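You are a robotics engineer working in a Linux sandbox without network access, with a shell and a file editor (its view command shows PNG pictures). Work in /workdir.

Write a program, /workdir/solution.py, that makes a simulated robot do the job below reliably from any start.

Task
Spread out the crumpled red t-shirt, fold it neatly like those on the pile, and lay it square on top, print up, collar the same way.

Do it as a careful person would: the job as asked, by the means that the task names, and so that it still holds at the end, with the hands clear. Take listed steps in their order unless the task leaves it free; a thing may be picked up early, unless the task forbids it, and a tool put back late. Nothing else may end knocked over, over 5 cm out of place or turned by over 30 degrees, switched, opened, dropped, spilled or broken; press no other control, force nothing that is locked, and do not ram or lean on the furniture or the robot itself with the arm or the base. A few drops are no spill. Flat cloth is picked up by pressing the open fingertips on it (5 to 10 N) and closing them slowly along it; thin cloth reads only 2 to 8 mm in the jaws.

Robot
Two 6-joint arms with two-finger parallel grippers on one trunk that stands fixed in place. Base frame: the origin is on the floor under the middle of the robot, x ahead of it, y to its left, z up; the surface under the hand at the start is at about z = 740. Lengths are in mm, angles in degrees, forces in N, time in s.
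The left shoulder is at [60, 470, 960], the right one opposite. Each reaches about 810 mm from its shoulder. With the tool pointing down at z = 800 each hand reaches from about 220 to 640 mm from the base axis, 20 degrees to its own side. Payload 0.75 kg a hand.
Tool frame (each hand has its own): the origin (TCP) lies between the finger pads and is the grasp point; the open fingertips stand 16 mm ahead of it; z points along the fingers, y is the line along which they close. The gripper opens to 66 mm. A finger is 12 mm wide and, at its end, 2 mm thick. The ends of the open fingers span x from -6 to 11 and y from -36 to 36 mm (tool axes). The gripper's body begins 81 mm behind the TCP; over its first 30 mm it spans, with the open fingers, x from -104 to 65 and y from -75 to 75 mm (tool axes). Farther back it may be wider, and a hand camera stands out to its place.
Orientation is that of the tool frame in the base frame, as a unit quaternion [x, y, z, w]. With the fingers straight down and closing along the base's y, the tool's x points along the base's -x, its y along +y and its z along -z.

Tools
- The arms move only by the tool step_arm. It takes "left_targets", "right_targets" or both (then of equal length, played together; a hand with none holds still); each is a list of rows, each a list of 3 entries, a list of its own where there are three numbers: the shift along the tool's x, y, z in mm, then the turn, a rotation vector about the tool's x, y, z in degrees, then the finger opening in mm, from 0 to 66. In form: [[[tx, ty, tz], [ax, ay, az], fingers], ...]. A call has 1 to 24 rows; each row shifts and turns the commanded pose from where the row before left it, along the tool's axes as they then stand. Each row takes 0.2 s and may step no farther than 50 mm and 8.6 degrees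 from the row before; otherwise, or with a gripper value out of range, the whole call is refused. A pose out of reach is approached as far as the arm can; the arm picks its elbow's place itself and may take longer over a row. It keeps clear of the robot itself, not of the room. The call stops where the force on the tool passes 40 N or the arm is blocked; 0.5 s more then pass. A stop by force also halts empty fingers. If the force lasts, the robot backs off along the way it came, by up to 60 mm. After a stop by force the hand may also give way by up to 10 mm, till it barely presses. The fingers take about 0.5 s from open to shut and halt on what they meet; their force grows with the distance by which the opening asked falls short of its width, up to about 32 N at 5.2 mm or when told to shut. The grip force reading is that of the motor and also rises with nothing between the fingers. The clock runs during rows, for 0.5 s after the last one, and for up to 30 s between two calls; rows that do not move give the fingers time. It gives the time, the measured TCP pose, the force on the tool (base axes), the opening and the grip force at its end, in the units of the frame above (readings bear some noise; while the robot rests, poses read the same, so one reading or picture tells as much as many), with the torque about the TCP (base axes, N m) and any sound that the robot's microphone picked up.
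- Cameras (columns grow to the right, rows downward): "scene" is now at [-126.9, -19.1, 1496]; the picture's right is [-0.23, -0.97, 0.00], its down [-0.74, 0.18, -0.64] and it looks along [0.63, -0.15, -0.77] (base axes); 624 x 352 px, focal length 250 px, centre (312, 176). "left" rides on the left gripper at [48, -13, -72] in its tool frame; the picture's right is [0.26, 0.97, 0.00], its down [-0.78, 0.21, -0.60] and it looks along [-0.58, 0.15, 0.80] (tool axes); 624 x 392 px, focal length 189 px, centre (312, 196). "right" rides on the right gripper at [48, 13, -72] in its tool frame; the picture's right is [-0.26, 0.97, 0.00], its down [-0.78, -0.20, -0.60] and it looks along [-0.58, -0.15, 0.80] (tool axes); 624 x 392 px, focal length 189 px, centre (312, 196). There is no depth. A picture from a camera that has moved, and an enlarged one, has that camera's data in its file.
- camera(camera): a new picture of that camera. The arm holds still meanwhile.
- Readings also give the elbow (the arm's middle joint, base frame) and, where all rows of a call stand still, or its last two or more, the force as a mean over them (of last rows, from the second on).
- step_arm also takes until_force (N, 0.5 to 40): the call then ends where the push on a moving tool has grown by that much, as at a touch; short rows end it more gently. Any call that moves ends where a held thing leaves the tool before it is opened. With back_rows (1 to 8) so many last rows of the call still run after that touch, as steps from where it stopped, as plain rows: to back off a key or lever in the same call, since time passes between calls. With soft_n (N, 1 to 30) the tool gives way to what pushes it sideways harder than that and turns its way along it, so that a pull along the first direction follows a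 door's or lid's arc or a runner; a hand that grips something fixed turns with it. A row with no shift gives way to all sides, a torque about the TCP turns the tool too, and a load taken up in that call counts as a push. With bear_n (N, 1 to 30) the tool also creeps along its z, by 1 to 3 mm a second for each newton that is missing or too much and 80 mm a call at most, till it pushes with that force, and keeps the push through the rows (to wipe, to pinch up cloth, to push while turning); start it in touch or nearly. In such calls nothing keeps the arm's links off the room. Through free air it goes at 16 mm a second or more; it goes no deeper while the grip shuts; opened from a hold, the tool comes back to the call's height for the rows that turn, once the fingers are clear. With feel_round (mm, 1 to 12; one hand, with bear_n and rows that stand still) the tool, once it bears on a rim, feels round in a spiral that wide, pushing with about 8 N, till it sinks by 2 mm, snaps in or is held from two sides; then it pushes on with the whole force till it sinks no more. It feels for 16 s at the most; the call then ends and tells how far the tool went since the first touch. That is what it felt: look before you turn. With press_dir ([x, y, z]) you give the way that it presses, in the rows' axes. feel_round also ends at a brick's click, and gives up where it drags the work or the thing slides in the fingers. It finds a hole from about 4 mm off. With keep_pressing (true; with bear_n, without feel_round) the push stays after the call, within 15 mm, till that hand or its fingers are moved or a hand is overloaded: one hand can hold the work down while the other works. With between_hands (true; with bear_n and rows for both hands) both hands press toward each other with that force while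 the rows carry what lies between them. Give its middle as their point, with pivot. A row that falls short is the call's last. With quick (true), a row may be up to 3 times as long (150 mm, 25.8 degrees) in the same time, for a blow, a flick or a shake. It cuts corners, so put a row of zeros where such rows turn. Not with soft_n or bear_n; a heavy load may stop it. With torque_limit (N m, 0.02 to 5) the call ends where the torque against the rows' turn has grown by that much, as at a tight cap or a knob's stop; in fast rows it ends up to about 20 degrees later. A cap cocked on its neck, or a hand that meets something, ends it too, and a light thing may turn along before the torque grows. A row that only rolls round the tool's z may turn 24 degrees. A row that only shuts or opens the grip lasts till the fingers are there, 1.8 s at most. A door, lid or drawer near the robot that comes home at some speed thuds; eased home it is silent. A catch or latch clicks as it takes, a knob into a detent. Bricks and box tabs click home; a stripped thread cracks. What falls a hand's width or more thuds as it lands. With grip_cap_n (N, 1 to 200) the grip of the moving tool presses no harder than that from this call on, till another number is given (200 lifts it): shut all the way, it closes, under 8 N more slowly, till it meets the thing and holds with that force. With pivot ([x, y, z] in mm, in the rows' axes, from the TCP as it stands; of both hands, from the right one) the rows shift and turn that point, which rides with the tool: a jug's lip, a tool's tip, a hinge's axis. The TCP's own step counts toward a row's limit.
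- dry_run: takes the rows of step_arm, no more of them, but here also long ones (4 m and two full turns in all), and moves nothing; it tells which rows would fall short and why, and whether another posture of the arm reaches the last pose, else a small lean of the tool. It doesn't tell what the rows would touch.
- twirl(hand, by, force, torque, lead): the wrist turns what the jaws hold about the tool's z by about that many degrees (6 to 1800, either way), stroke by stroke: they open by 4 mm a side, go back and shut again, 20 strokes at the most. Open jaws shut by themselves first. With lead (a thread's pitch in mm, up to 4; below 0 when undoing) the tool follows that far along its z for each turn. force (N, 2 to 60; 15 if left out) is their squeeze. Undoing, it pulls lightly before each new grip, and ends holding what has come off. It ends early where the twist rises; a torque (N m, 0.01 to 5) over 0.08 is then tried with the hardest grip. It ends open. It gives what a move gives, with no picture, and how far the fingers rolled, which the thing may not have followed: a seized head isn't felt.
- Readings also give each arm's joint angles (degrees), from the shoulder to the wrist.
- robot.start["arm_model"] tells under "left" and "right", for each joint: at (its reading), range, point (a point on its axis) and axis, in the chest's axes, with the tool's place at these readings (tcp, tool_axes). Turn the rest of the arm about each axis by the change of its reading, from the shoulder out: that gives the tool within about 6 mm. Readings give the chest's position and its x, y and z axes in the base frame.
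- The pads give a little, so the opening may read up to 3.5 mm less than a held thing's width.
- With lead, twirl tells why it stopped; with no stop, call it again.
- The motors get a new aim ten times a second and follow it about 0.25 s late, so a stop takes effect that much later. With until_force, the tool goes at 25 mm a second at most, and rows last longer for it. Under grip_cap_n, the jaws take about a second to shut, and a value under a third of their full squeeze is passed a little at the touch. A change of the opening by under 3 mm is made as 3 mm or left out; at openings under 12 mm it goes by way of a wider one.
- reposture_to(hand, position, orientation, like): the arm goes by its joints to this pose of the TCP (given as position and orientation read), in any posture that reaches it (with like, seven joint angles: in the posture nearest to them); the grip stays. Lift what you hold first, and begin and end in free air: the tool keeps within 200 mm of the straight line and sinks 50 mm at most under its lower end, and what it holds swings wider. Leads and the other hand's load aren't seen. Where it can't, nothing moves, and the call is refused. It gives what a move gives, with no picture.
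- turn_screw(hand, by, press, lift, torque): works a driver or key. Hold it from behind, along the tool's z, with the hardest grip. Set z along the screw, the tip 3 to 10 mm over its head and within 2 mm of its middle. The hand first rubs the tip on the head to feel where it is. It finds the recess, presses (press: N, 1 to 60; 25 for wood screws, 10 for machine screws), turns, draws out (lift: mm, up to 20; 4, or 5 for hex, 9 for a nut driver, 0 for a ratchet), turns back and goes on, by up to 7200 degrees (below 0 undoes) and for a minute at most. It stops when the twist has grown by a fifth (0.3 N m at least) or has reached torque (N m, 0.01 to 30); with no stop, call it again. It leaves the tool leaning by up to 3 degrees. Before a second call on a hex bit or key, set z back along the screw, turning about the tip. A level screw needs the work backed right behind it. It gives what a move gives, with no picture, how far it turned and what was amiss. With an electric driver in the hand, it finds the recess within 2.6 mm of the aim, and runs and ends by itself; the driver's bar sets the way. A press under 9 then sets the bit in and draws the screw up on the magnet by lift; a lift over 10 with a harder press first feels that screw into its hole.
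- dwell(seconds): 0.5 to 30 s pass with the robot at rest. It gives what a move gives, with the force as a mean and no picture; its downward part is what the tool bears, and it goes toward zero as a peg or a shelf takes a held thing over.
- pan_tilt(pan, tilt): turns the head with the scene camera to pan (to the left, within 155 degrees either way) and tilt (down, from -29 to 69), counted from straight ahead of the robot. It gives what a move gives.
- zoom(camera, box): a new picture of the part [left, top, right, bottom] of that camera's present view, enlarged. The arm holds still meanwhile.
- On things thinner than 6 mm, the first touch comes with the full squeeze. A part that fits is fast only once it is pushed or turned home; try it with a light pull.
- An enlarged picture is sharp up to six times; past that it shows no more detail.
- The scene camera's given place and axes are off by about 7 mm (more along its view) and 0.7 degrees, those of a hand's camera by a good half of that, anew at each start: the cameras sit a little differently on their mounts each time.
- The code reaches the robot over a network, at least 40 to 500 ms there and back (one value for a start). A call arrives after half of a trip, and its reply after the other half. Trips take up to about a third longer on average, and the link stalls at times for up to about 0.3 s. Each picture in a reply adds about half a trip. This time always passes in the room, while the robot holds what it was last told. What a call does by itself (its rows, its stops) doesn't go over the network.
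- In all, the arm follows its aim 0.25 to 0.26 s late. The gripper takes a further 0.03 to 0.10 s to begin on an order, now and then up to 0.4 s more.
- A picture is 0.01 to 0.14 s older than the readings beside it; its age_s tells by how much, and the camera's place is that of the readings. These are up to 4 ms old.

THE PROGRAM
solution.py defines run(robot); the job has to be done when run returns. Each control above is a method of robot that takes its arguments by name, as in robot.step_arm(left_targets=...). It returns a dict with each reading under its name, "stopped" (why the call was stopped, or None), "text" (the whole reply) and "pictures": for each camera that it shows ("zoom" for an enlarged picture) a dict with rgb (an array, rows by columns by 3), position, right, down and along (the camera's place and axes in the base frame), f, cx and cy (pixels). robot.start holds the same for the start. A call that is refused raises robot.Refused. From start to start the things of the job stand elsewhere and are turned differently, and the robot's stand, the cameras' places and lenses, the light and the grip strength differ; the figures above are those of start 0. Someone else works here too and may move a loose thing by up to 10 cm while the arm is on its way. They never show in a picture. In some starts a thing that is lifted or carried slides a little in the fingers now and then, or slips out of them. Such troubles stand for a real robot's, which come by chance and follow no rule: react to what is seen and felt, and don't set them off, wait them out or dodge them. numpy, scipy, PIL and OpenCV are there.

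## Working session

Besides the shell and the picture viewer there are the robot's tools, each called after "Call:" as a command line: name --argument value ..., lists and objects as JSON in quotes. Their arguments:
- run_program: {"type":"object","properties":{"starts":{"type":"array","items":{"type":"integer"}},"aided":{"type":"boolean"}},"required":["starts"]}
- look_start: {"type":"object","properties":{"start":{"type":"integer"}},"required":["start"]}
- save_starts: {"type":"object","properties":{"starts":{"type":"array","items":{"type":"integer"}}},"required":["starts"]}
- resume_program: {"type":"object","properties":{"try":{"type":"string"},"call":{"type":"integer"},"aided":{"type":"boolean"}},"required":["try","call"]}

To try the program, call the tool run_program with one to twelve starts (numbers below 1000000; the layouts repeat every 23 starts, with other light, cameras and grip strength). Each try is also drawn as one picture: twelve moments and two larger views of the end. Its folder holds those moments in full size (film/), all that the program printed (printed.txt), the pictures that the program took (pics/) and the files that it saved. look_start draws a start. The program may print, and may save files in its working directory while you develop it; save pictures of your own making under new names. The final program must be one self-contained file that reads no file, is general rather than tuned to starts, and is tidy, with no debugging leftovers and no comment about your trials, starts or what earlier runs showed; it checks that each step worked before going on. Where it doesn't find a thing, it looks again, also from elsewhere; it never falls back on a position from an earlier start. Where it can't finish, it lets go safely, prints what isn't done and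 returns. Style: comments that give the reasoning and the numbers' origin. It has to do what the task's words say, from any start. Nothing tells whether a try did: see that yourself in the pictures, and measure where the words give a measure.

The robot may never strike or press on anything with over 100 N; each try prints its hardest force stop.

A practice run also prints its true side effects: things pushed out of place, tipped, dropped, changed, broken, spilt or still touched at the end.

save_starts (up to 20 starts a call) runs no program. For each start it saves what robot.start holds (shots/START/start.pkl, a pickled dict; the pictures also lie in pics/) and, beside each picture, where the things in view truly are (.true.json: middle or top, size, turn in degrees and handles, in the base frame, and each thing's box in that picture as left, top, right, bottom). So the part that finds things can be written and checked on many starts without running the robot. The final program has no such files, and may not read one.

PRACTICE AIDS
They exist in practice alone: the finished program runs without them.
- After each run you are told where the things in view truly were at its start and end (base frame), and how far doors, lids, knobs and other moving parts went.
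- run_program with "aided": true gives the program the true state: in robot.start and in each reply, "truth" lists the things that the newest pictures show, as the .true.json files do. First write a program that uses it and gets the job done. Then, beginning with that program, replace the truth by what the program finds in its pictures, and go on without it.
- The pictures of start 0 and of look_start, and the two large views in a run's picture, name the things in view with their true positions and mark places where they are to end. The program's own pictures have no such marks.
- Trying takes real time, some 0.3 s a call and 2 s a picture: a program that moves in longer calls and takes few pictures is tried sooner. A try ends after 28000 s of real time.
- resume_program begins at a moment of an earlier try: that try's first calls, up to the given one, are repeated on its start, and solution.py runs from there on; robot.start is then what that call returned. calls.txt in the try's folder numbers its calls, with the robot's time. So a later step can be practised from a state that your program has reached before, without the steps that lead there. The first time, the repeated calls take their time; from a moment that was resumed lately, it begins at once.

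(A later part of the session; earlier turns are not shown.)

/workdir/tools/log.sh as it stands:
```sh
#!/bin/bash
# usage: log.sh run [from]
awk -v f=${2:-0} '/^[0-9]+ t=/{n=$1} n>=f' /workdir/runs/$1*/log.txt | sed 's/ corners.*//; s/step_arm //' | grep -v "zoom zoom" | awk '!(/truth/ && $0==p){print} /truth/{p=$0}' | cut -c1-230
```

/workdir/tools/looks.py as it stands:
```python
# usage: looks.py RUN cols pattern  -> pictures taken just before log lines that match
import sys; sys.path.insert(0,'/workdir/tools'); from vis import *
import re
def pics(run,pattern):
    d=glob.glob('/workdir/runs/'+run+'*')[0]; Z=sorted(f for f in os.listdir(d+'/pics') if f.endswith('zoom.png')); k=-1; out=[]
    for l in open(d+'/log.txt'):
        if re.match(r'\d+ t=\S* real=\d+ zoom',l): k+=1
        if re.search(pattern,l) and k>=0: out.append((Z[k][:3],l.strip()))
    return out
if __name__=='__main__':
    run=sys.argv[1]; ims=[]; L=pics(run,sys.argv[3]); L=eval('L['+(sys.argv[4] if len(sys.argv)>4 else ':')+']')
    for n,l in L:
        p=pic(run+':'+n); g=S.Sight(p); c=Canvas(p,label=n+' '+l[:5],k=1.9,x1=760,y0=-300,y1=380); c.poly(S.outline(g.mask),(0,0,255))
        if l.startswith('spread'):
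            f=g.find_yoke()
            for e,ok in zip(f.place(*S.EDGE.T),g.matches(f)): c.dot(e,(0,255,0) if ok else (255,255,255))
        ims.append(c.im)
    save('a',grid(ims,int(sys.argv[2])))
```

View /workdir/view/b.png

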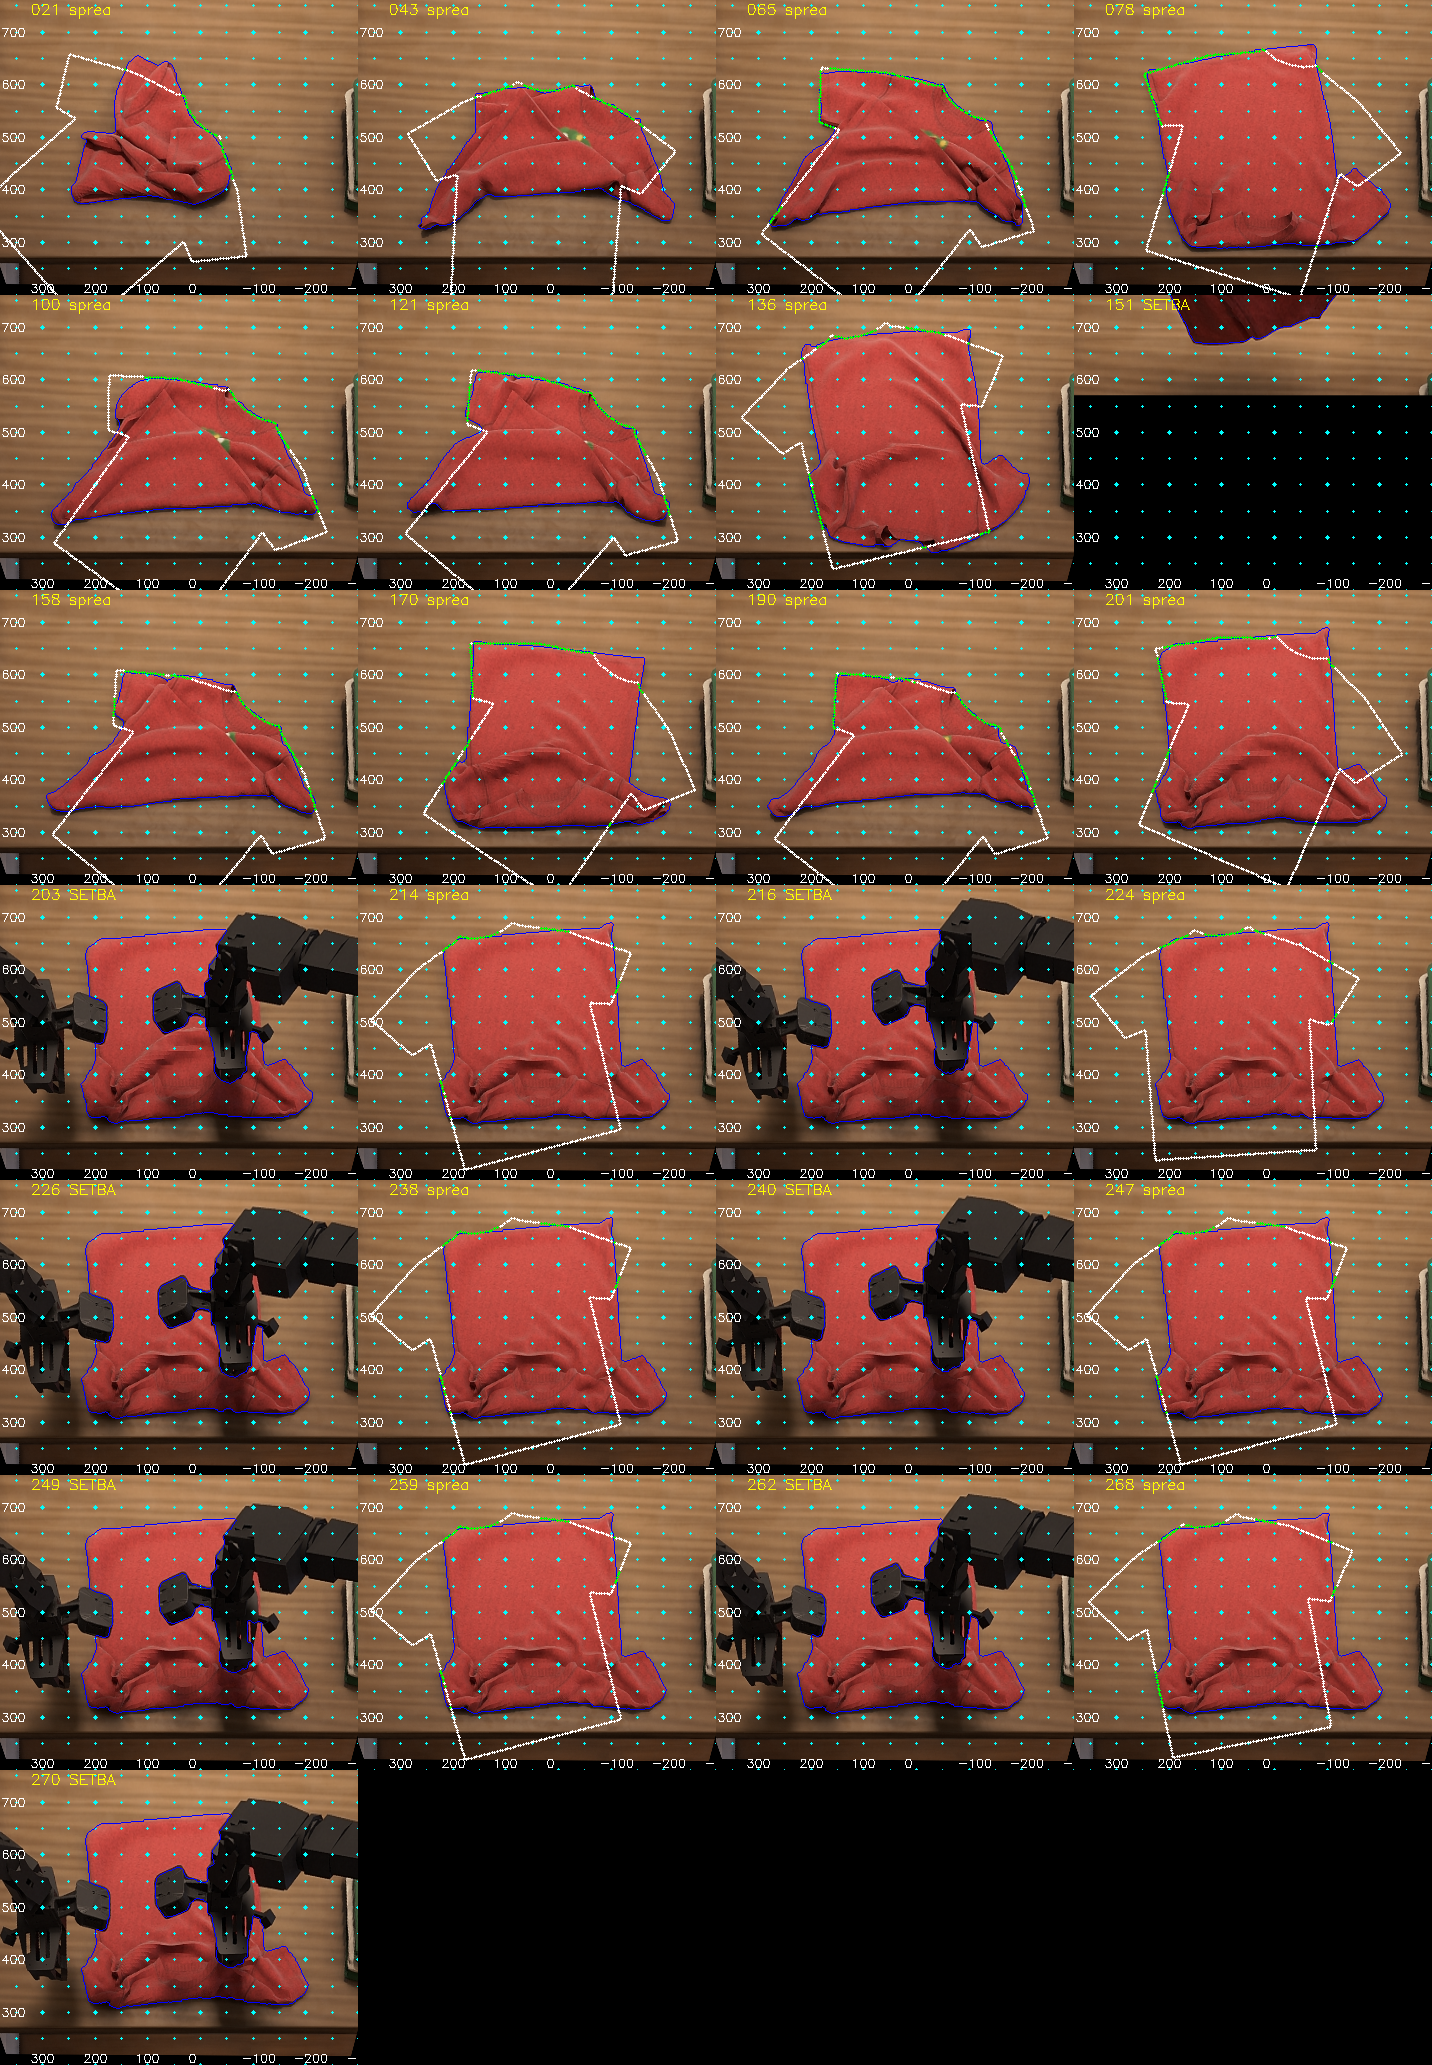

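```bash
cd /workdir && for r in 028 029 030 031 035; do echo == $r; grep -h "^hem \|widths\|^strip\|^fold at\|^line\|^length\|^packet\|^tail\|^at \|^on pile" runs/${r}_*/log.txt | cut -c1-220; done; grep -n "def tuck_hem" -A32 exp/c_job_028.py
```

```text
== 028
fold at 94.49999999999997 more 12.999999999999943
   widths [(20, -122, 153), (75, 0, 158), (130, 0, 159), (185, -106, 161), (240, -99, 164), (295, -94, 229), (350, -96, 235), (405, -83, 105)]
fold at 115.00000000000003 more 54.00000000000006
   widths [(20, 0, 0), (75, 0, 0), (130, 0, 0), (185, 0, 0), (240, 0, 112), (295, -90, 111), (350, -92, 116), (405, -83, 103)]
   widths [(20, -113, 125), (75, -111, 113), (130, -104, 100), (185, -98, 89), (240, -91, 87), (295, -91, 90), (350, -94, 94), (405, 0, 57)]
hem left 113.96914070152197 43.10108356763936
hem right 127.84735627153773 6.979320159989759
   widths [(20, -92, 89), (75, -97, 96), (130, -98, 98), (185, -97, 93), (240, -94, 90), (295, -92, 91), (350, -95, 94), (405, -45, 70)]
hem left 98.11553680023313 108.97528442922993
hem right 98.882128229877 95.41357462977894
   widths [(20, -82, 68), (75, -89, 86), (130, -91, 94), (185, -92, 95), (240, -89, 92), (295, -90, 95), (350, -93, 94), (405, 0, 57)]
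   widths [(0, -99, 103), (35, -102, 106), (70, -101, 96), (105, -97, 100), (140, -98, 89), (175, 0, 0), (210, 0, 0)]
length 155.4512692216988 span 158.72411502397435
== 029
fold at 92.00000000000006 more 8.000000000000114
   widths [(20, -104, 153), (75, 0, 158), (130, 0, 159), (185, -96, 159), (240, -90, 164), (295, -89, 228), (350, -93, 235), (405, -82, 107)]
fold at 115.49999999999994 more 54.999999999999886
   widths [(20, 0, 0), (75, 0, 0), (130, 0, 0), (185, 0, 0), (240, 0, 111), (295, -87, 112), (350, -91, 116), (405, -84, 102)]
   widths [(20, -100, 109), (75, -104, 105), (130, -98, 97), (185, -95, 91), (240, -89, 89), (295, -91, 92), (350, -95, 94), (405, 0, 52)]
hem left 103.8795086249468 74.95167936367325
hem right 111.00053607423833 3.0450288362276
   widths [(20, -83, 76), (75, -83, 83), (130, -88, 89), (185, -89, 92), (240, -88, 91), (295, -92, 91), (350, -95, 94), (405, 0, 70)]
hem left 83.13902668727431 34.945282232045926
hem right 82.2533565852231 62.82645070546762
   widths [(0, -103, 86), (35, -100, 91), (70, -95, 95), (105, -95, 102), (140, -89, 61), (175, 0, 0), (210, 0, 0)]
length 147.43056535850974 span 155.46382215808285
== 030
fold at 88.99999999999999 more 7.999999999999972
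   widths [(20, -102, 151), (75, 0, 156), (130, 0, 159), (185, -94, 159), (240, -87, 164), (295, -86, 227), (350, -90, 235), (405, -58, 103)]
fold at 113.00000000000003 more 56.00000000000006
   widths [(20, 0, 0), (75, 0, 0), (130, 0, 0), (185, 0, 0), (240, 0, 106), (295, -84, 107), (350, -88, 114), (405, -79, 101)]
   widths [(20, -98, 110), (75, -101, 101), (130, -97, 93), (185, -91, 81), (240, -86, 85), (295, -88, 88), (350, -91, 92), (405, 0, 0)]
hem left 101.66720038509666 58.13929227089474
hem right 110.50489541111935 2.0411482245777446
   widths [(20, -81, 71), (75, -83, 82), (130, -85, 86), (185, -86, 89), (240, -82, 89), (295, -87, 91), (350, -93, 93), (405, -55, 84)]
at [array([ 50., 146., 210.]), array([-91., 138., 205.])]
at [array([ 69., -72., 269.]), array([-68., -69., 268.])]
at [array([  71., -149.,  280.]), array([ -68., -151.,  267.])]
at [array([  70., -117.,  135.]), array([ -72., -118.,  138.])]
at [array([67., 70., 39.]), array([-71.,  70.,  32.])]
== 031
fold at 88.49999999999999 more 6.999999999999972
   widths [(20, -104, 151), (75, 0, 158), (130, 0, 159), (185, -94, 160), (240, -91, 164), (295, -88, 229), (350, -90, 227), (405, -79, 103)]
fold at 113.00000000000004 more 56.000000000000085
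   widths [(20, 0, 0), (75, 0, 0), (130, 0, 0), (185, 0, 0), (240, 0, 108), (295, -86, 109), (350, -88, 114), (405, -81, 99)]
   widths [(20, -98, 107), (75, -100, 100), (130, -94, 93), (185, -91, 89), (240, -89, 86), (295, -89, 88), (350, -90, 92), (405, 0, 54)]
hem left 101.00920297770955 42.60756164628867
hem right 108.9333906734233 1.0851897121697
   widths [(20, -87, 76), (75, -89, 84), (130, -89, 90), (185, -87, 92), (240, -87, 90), (295, -89, 90), (350, -91, 92), (405, 0, 54)]
at [array([263., 309., -51.]), array([149., 290., -50.])]
at [array([290., 206., 164.]), array([166., 179., 166.])]
at [array([ 61., -95., 141.]), array([-62., -94., 145.])]
at [array([62., 32., 48.]), array([-60.,  33.,  47.])]
at [array([59., 33., 19.]), array([-62.,  38.,  18.])]
== 035
line [686.  -2.] 179.7 u -207.0 195.0 v 454.0
line [667.  -4.] 179.2 u -239.0 245.0 v 446.0
line [667.  -4.] 179.1 u -239.0 243.0 v 446.0
fold at 100.00000000000013 more 28.000000000000256
fold at 120.99999999999986 more 69.99999999999972
   widths [(20, -103, 118), (75, -102, 110), (130, -86, 102), (185, -83, 93), (240, -81, 85), (295, -77, 83), (350, -81, 100), (405, -74, 85)]
strip [621. -14.] 162.9 length 413.0 top 102.0 all 119.0
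hem left 116.84721991176296 47.610378795253006
hem right 118.7163537965957 10.707767210885743
   widths [(20, -56, 61), (75, -67, 68), (130, -80, 79), (185, -85, 87), (240, -87, 85), (295, -85, 87), (350, -90, 94), (405, -87, 89)]
strip [625. -16.] 164.1 length 417.0 top 94.0 all 94.0
hem left 70.53616738184074 37.26990944328833
hem right 66.49385450575473 73.19724028604797
   widths [(20, -56, 62), (75, -66, 68), (130, -80, 79), (185, -85, 87), (240, -87, 87), (295, -85, 87), (350, -90, 94), (405, -87, 89)]
strip [625. -15.] 164.3 length 417.0 top 94.0 all 94.0
257:    def tuck_hem(self, sight, frame):
258-        """The sleeves' pull fades toward the hem and leaves it too wide: draw its flaps further in."""
259-        picks, paths, wipes = {}, {}, {}
260-        edge = frame.local(outline(sight.mask))
261-        edge = edge[edge[:, 1] < 110]
262-        for hand in HANDS:
263-            sign = np.sign(frame.axes[0, 1]) * SIDE[hand]
264-            width, v = edge[np.argmax(sign * edge[:, 0])] * [sign, 1]
265-            LOG('hem', hand, width, v)
266-            if width > 122:       # the corner has not come over: take it from the table
267-                v = max(v, 22)
268-                begin, end, yaw, wipe = (width - 16, v), (48, v + 5), frame.heading, 22
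269-            elif width > 97:      # a narrow flap lies on top: take it by its middle
270-                u = width - 0.6 * (HEM[0] - width)
271-                begin, end, yaw, wipe = (u, 42), (max(u - 2 * (width - 82), 24), 42), frame.heading + 90, 0
272-            else:
273-                continue
274-            paths[hand] = [frame.place(sign * u, v) for u, v in (begin, end)]
275-            picks[hand], wipes[hand] = (paths[hand][0], yaw), -sign * wipe * frame.axes[0]
276-        if picks:
277-            self.pinch(picks, 30, sight=sight)
278-            self.turn_over(paths, 12)
279-            self.wipe_off(wipes)
280-        return bool(picks)
281-
282-    def corners(self, sight, frame, v, way, inset):
283-        """For each hand a point inside the corner of a folded shirt's end, which lies from v along way (1 or -1)."""
284-        points = {}
285-        for hand in HANDS:
286-            sign = np.sign(frame.axes[0, 1]) * SIDE[hand]
287-            side = np.median([frame.local(sight.edge(frame.place(0, v + way * each), sign * frame.axes[0]))[0] for each in range(0, 50, 10)])
288-            points[hand] = sight.edge(frame.place(side - 20 * sign, v), way * frame.axes[1]) - inset * way * frame.axes[1]
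289-        return points
```

```bash
cd /workdir && python tools/looks.py 035_start7 4 '^line|^fold at|^strip'
```

```text
(no output)
```

View /workdir/view/a.png

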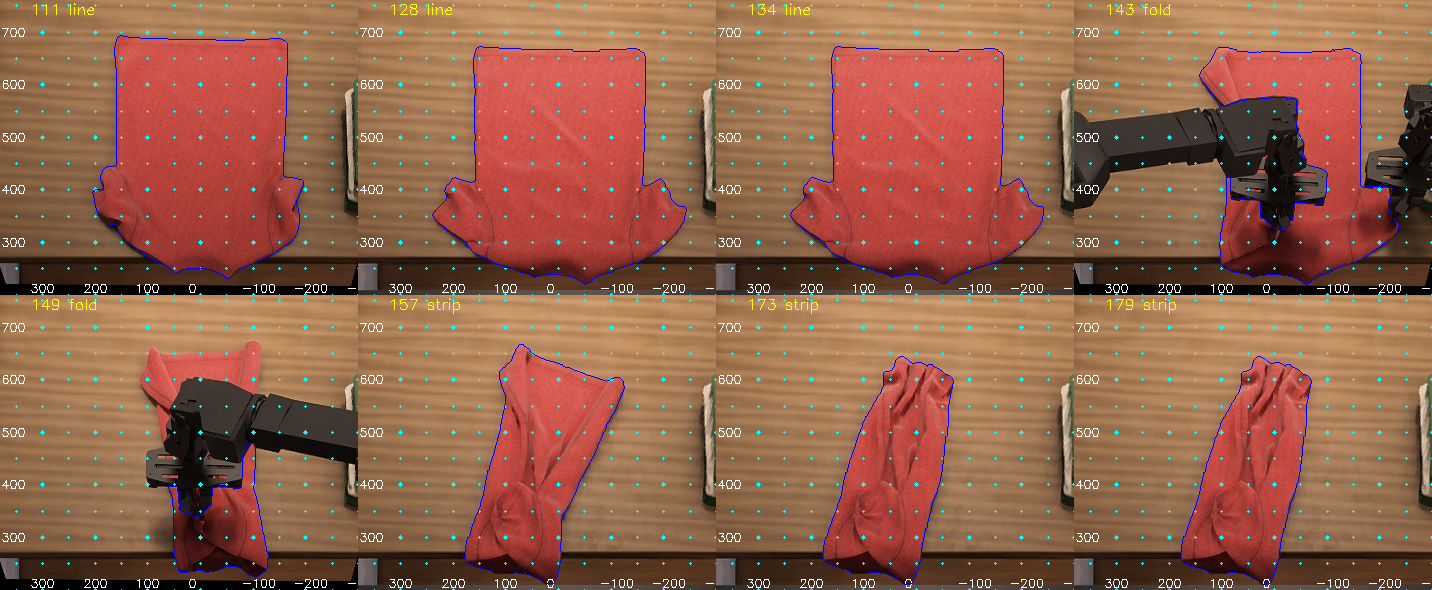

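```bash
cd /workdir && tools/log.sh 031 | grep -v truth | cut -c1-190 | sed -n 1,75p
```

```text
frame [644.80585573  35.60206685] -176.62517432368182
2 t=75.5 real=3 pinch<fold_sleeves | l [338, 240, 797] F[1, -1, 3] gap 40.0/0 | r [346, -212, 798] F[2, 2, 4] gap 40.2/0
4 t=77.3 real=3 pinch<fold_sleeves | l [330, 237, 743] F[2, 0, 10] gap 39.8/0 | r [340, -209, 743] F[1, 0, 9] gap 39.8/0
5 t=83.4 real=42 pinch<fold_sleeves | l [331, 236, 743] F[3, -2, 12] gap 3.5/7 | r [339, -208, 742] F[1, 0, 10] gap 1.7/31
6 t=86.5 real=19 carry<turn_over | l [331, 8, 767] F[-6, 12, 2] gap 3.2/7
fold at 88.49999999999999 more 6.999999999999972
   widths [(20, -104, 151), (75, 0, 158), (130, 0, 159), (185, -94, 160), (240, -91, 164), (295, -88, 229), (350, -90, 227), (405, -79, 103)]
8 t=87.8 real=6 carry<fold_sleeves | l [327, 0, 754] F[-6, 11, 4] gap 3.2/6
9 t=89.6 real=13 wipe_off<fold_sleeves | l [331, -49, 786] F[-6, 14, 0] gap 24.2/0
10 t=93.1 real=24 step_aside<wipe_off | l [303, 470, 981] F[3, 0, -4] gap 40.2/0
11 t=96.2 real=16 carry<turn_over | r [310, 30, 775] F[-6, -11, 1] gap 1.7/32
fold at 113.00000000000004 more 56.000000000000085
   widths [(20, 0, 0), (75, 0, 0), (130, 0, 0), (185, 0, 0), (240, 0, 108), (295, -86, 109), (350, -88, 114), (405, -81, 99)]
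13 t=98.0 real=8 carry<fold_sleeves | r [305, 85, 757] F[-6, -17, 2] gap 1.7/33
14 t=99.9 real=10 wipe_off<fold_sleeves | r [300, 137, 798] F[-6, -18, 1] gap 23.8/0
15 t=103.8 real=4 step_aside<wipe_off | r [300, -469, 981] F[1, 0, -5] gap 39.7/0
   widths [(20, -98, 107), (75, -100, 100), (130, -94, 93), (185, -91, 89), (240, -89, 86), (295, -89, 88), (350, -90, 92), (405, 0, 54)]
hem left 101.00920297770955 42.60756164628867
hem right 108.9333906734233 1.0851897121697
17 t=107.7 real=3 pinch<tuck_hem | l [597, 115, 800] F[3, -1, 3] gap 30.2/0 | r [603, -53, 795] F[-13, -8, 3] gap 29.8/0
19 t=109.3 real=5 pinch<tuck_hem | l [588, 105, 747] F[2, 0, 8] gap 30.2/0 | r [604, -44, 754] F[-10, -8, 10] gap 29.8/0
20 t=115.5 real=54 pinch<tuck_hem | l [588, 103, 746] F[-2, 2, 11] gap 3.7/8 | r [602, -40, 754] F[-8, -5, 10] gap 2.8/5
21 t=117.6 real=19 carry<turn_over | l [600, 82, 760] F[4, -2, 2] gap 3.5/7 | r [604, -2, 766] F[2, 0, 2] gap 2.4/5
22 t=119.7 real=11 wipe_off<tuck_hem | l [592, 84, 772] F[8, -5, -5] gap 23.5/0 | r [598, -5, 774] F[12, 8, -6] gap 24.4/0
23 t=123.6 real=6 step_aside<wipe_off | l [305, 469, 984] F[7, 0, 1] gap 39.5/0 | r [303, -469, 984] F[7, 0, 1] gap 40.4/0
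   widths [(20, -87, 76), (75, -89, 84), (130, -89, 90), (185, -87, 92), (240, -87, 90), (295, -89, 90), (350, -91, 92), (405, 0, 54)]
25 t=128.2 real=4 pinch<fold_in_half | l [282, 93, 793] F[1, -2, 3] gap 39.5/0 | r [276, -54, 795] F[1, 3, 3] gap 37.4/0
27 t=130.4 real=7 pinch<fold_in_half | l [270, 90, 746] F[2, 3, 12] gap 36.6/0 | r [268, -47, 747] F[1, 0, 10] gap 37.2/0
28 t=136.5 real=39 pinch<fold_in_half | l [271, 88, 747] F[2, -1, 10] gap 2.6/9 | r [270, -45, 747] F[2, 2, 11] gap 4.0/32
29 t=137.8 real=9 carry<fold_in_half | l [271, 90, 852] F[1, 0, -5] gap 2.4/8 | r [274, -49, 853] F[0, -1, -5] gap 3.8/32
height 124.79365686650385 hem [615.95405128  32.43573557] end 365.4999999999999
31 t=139.4 real=8 carry<steer | l [334, 90, 869] F[-6, 6, 1] gap 2.3/8 | r [341, -47, 868] F[-6, -7, -1] gap 3.8/32
32 t=140.9 real=10 carry<steer | l [444, 97, 854] F[-8, 5, 1] gap 2.4/8 | r [450, -45, 854] F[-8, -7, 0] gap 3.8/32
33 t=142.2 real=9 carry<steer | l [543, 101, 826] F[-10, 7, 0] gap 2.4/8 | r [550, -40, 826] F[-12, -9, 0] gap 3.8/32
34 t=143.5 real=9 carry<steer | l [602, 101, 793] F[-14, 8, 2] gap 2.4/9 | r [609, -38, 795] F[1, 1, 3] gap 3.7/32
35 t=144.7 real=8 carry<steer | l [629, 102, 771] F[-2, 1, 3] gap 2.4/9 | r [634, -35, 771] F[1, 1, 3] gap 3.7/32
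36 t=146.4 real=13 wipe_off<fold_in_half | l [653, 108, 779] F[-2, 1, -4] gap 24.4/0 | r [662, -38, 792] F[-9, -4, 1] gap 23.8/0
37 t=150.1 real=11 step_aside<wipe_off | l [305, 469, 985] F[8, 0, 1] gap 40.4/0 | r [305, -469, 984] F[8, 0, 1] gap 39.7/0
38 t=154.2 real=4 slide_pile<_run_code | r [391, -522, 786] F[1, -2, 3] gap 65.8/0
39 t=158.8 real=9 slide_pile<_run_code | r [396, -343, 751] F[-1, 0, -5] gap 65.8/0
40 t=163.1 real=3 slide_pile<_run_code | r [299, -470, 980] F[2, 1, -6] gap 39.7/0
pile [ 357.18297232 -236.6960698 ] 13.494616508483887
sides [np.float64(90.5), np.float64(-89.0)] tail 138.99999999999997 lead 78.08911919891568
43 t=167.5 real=3 pinch<lay_on_pile | l [603, 109, 809] F[-3, 1, 3] gap 66.0/0 | r [606, -43, 808] F[-5, -4, 2] gap 65.8/0
45 t=169.2 real=4 pinch<lay_on_pile | l [596, 101, 757] F[-2, 2, 12] gap 66.0/0 | r [602, -36, 755] F[-1, -2, 7] gap 65.8/0
46 t=171.0 real=18 pinch<lay_on_pile | l [596, 91, 751] F[-3, 2, 9] gap 6.7/16 | r [605, -24, 752] F[-13, -10, 13] gap 5.5/32
47 t= real=4 camera lay_on_pile<_run_code
48 t= real=5 camera lay_on_pile<_run_code
at [array([263., 309., -51.]), array([149., 290., -50.])]
50 t=174.8 real=26 carry<lay_on_pile | l [490, 93, 966] F[3, -3, -3] gap 6.2/14 | r [493, -34, 968] F[8, 9, 0] gap 5.3/32
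at [array([290., 206., 164.]), array([166., 179., 166.])]
52 t=178.4 real=33 carry<steer | l [247, -205, 986] F[-2, 18, -4] gap 6.0/14 | r [267, -318, 992] F[5, 5, 1] gap 5.3/32
53 t=179.5 real=12 carry<steer | l [250, -200, 943] F[-3, 19, -1] gap 6.0/14 | r [281, -319, 947] F[-1, 1, 3] gap 5.3/32
at [array([ 61., -95., 141.]), array([-62., -94., 145.])]
55 t=181.4 real=18 carry<steer | l [318, -182, 901] F[-5, 15, 1] gap 6.0/14 | r [345, -304, 896] F[-6, -2, 0] gap 5.3/32
56 t=183.0 real=25 carry<steer | l [374, -169, 850] F[-5, 13, 3] gap 6.0/14 | r [404, -287, 849] F[-6, -2, 2] gap 5.3/33
at [array([62., 32., 48.]), array([-60.,  33.,  47.])]
58 t=184.6 real=19 carry<steer | l [375, -172, 821] F[0, -3, 5] gap 6.0/14 | r [409, -288, 820] F[0, 0, 5] gap 5.3/32
at [array([59., 33., 19.]), array([-62.,  38.,  18.])]
60 t=186.6 real=27 wipe_off<lay_on_pile | l [366, -136, 826] F[5, -16, -4] gap 24.0/0 | r [407, -322, 843] F[-1, 2, -6] gap 24.2/0
61 t=190.6 real=14 step_aside<wipe_off | l [300, 467, 980] F[2, 0, -5] gap 40.0/0 | r [299, -469, 980] F[0, 1, -5] gap 40.3/0
```

```bash
cd /workdir && tools/log.sh 031 | cut -c1-190 | sed -n 1,26p; echo; tools/log.sh 035 | cut -c1-190 | sed -n 14,52p
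```

```text
     truth [[630, 196, 751], [641, -112, 742], [314, -218, 748], [323, 254, 755]] neck [236, 23, 742] open 0.94 top 770.0
frame [644.80585573  35.60206685] -176.62517432368182
2 t=75.5 real=3 pinch<fold_sleeves | l [338, 240, 797] F[1, -1, 3] gap 40.0/0 | r [346, -212, 798] F[2, 2, 4] gap 40.2/0
4 t=77.3 real=3 pinch<fold_sleeves | l [330, 237, 743] F[2, 0, 10] gap 39.8/0 | r [340, -209, 743] F[1, 0, 9] gap 39.8/0
     truth [[630, 196, 751], [641, -112, 742], [316, -217, 751], [322, 252, 742]] neck [236, 23, 742] open 0.94 top 770.0
5 t=83.4 real=42 pinch<fold_sleeves | l [331, 236, 743] F[3, -2, 12] gap 3.5/7 | r [339, -208, 742] F[1, 0, 10] gap 1.7/31
     truth [[626, 195, 751], [641, -112, 742], [316, -223, 753], [324, 239, 741]] neck [240, 20, 742] open 0.94 top 771.0
6 t=86.5 real=19 carry<turn_over | l [331, 8, 767] F[-6, 12, 2] gap 3.2/7
     truth [[627, 90, 767], [641, -112, 742], [316, -223, 753], [325, 12, 764]] neck [237, 17, 742] open 0.75 top 779.0
     truth [[626, 89, 767], [641, -112, 742], [316, -223, 753], [325, 11, 764]] neck [237, 17, 742] open 0.75 top 778.0
fold at 88.49999999999999 more 6.999999999999972
   widths [(20, -104, 151), (75, 0, 158), (130, 0, 159), (185, -94, 160), (240, -91, 164), (295, -88, 229), (350, -90, 227), (405, -79, 103)]
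8 t=87.8 real=6 carry<fold_sleeves | l [327, 0, 754] F[-6, 11, 4] gap 3.2/6
     truth [[627, 86, 765], [641, -112, 742], [316, -223, 753], [322, 4, 752]] neck [237, 16, 742] open 0.75 top 769.0
9 t=89.6 real=13 wipe_off<fold_sleeves | l [331, -49, 786] F[-6, 14, 0] gap 24.2/0
     truth [[626, 87, 766], [641, -112, 742], [316, -223, 753], [328, -19, 754]] neck [237, 16, 742] open 0.75 top 769.0
10 t=93.1 real=24 step_aside<wipe_off | l [303, 470, 981] F[3, 0, -4] gap 40.2/0
11 t=96.2 real=16 carry<turn_over | r [310, 30, 775] F[-6, -11, 1] gap 1.7/32
     truth [[625, 86, 766], [642, -59, 760], [295, 12, 784], [328, -20, 753]] neck [237, 16, 742] open 0.57 top 792.0
     truth [[625, 86, 766], [642, -59, 760], [296, 12, 784], [328, -20, 753]] neck [237, 16, 742] open 0.57 top 792.0
fold at 113.00000000000004 more 56.000000000000085
   widths [(20, 0, 0), (75, 0, 0), (130, 0, 0), (185, 0, 0), (240, 0, 108), (295, -86, 109), (350, -88, 114), (405, -81, 99)]
13 t=98.0 real=8 carry<fold_sleeves | r [305, 85, 757] F[-6, -17, 2] gap 1.7/33
     truth [[625, 85, 766], [632, -31, 749], [290, 74, 769], [331, 4, 754]] neck [237, 17, 742] open 0.5 top 782.0
14 t=99.9 real=10 wipe_off<fold_sleeves | r [300, 137, 798] F[-6, -18, 1] gap 23.8/0
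     truth [[625, 85, 766], [633, -32, 752], [289, 74, 762], [332, 0, 751]] neck [237, 17, 742] open 0.51 top 774.0

     truth [[673, 155, 749], [670, -146, 742], [500, -207, 872], [487, 192, 864]] neck [461, 0, 918] open 0.47 top 959.0
11 t=183.8 real=15 carry<free_sleeves | l [313, 152, 743] F[6, -7, -2] gap 2.5/31 | r [312, -150, 744] F[6, 7, -1] gap 4.3/4
     truth [[672, 154, 749], [669, -146, 742], [368, -227, 741], [361, 224, 741]] neck [272, -1, 746] open 0.9 top 764.0
12 t=185.5 real=11 wipe_off<free_sleeves | l [285, 152, 777] F[5, -6, -5] gap 24.5/0 | r [283, -152, 778] F[1, 2, -6] gap 23.8/0
     truth [[665, 150, 749], [659, -150, 742], [347, -233, 741], [346, 226, 741]] neck [262, -2, 714] open 0.94 top 761.0
13 t=189.5 real=7 step_aside<wipe_off | l [293, 470, 974] F[0, 0, -5] gap 40.3/0 | r [295, -470, 975] F[1, 0, -6] gap 39.6/0
     truth [[665, 150, 749], [659, -150, 742], [347, -233, 741], [346, 226, 741]] neck [261, -2, 714] open 0.94 top 761.0
15 t=191.1 real=1 pan_tilt turn_head<search
16 t= real=1 camera turn_head<search
18 t=193.2 real=1 pan_tilt turn_head<search
19 t= real=1 camera turn_head<search
line [667.  -4.] 179.2 u -239.0 245.0 v 446.0
21 t=195.3 real=1 pan_tilt turn_head<search
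22 t= real=1 camera turn_head<search
24 t=197.2 real=1 pan_tilt turn_head<search
25 t= real=1 camera turn_head<search
line [667.  -4.] 179.1 u -239.0 243.0 v 446.0
26 t=200.4 real=4 pinch<fold_sleeves | l [355, 223, 788] F[1, -1, 3] gap 40.3/0 | r [355, -225, 790] F[1, 0, 3] gap 39.6/0
28 t=202.0 real=3 press_and_shut<pinch | l [354, 220, 745] F[2, -1, 2] gap 40.3/0 | r [356, -223, 744] F[-2, -2, 8] gap 39.2/0
     truth [[665, 150, 749], [659, -150, 742], [346, -233, 741], [346, 226, 741]] neck [261, -2, 714] open 0.94 top 759.0
29 t=203.0 real=7 press_and_shut<pinch | l [355, 219, 743] F[0, 1, 9] gap 40.3/0 | r [357, -223, 744] F[-1, -2, 9] gap 39.2/0
30 t=204.6 real=11 press_and_shut<pinch | l [355, 217, 743] F[-1, -1, 15] gap 2.5/31 | r [357, -223, 744] F[-5, -4, 14] gap 2.5/31
     truth [[665, 150, 749], [659, -150, 742], [342, -223, 742], [344, 215, 741]] neck [258, -2, 720] open 0.95 top 757.0
31 t=207.7 real=22 carry<turn_over | l [326, -2, 762] F[-6, 11, 2] gap 2.5/31
     truth [[627, 134, 746], [659, -149, 742], [342, -222, 742], [313, -4, 761]] neck [261, -10, 711] open 0.75 top 778.0
     truth [[627, 134, 746], [659, -149, 742], [342, -222, 742], [314, -5, 761]] neck [261, -10, 711] open 0.75 top 778.0
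fold at 100.00000000000013 more 28.000000000000256
33 t=209.2 real=9 carry<fold_sleeves | l [325, -31, 748] F[-7, 16, 4] gap 2.5/31
     truth [[621, 106, 748], [659, -148, 742], [342, -222, 742], [312, -33, 747]] neck [268, -20, 705] open 0.7 top 772.0
34 t=211.0 real=13 wipe_off<fold_sleeves | l [320, -74, 758] F[-2, 4, -4] gap 24.5/0
     truth [[606, 109, 749], [660, -146, 742], [342, -222, 742], [314, -66, 747]] neck [278, -61, 705] open 0.67 top 772.0
35 t=214.8 real=23 step_aside<wipe_off | l [294, 470, 976] F[4, 0, -2] gap 40.3/0
36 t=217.9 real=20 carry<turn_over | r [336, 7, 767] F[-7, -12, 2] gap 2.5/31
     truth [[606, 109, 749], [655, -86, 758], [321, 6, 764], [313, -65, 747]] neck [272, -60, 704] open 0.48 top 778.0
fold at 120.99999999999986 more 69.99999999999972
38 t=219.8 real=12 carry<fold_sleeves | r [337, 77, 753] F[-5, -12, 6] gap 2.5/31
     truth [[615, 108, 747], [618, -98, 758], [323, 77, 749], [295, 6, 747]] neck [264, 23, 691] open 0.47 top 773.0
39 t=222.1 real=17 wipe_off<fold_sleeves | r [333, 124, 767] F[-4, -6, -4] gap 24.8/0
     truth [[621, 103, 747], [591, -101, 757], [318, 117, 762], [286, 49, 748]] neck [265, 79, 686] open 0.47 top 773.0
```

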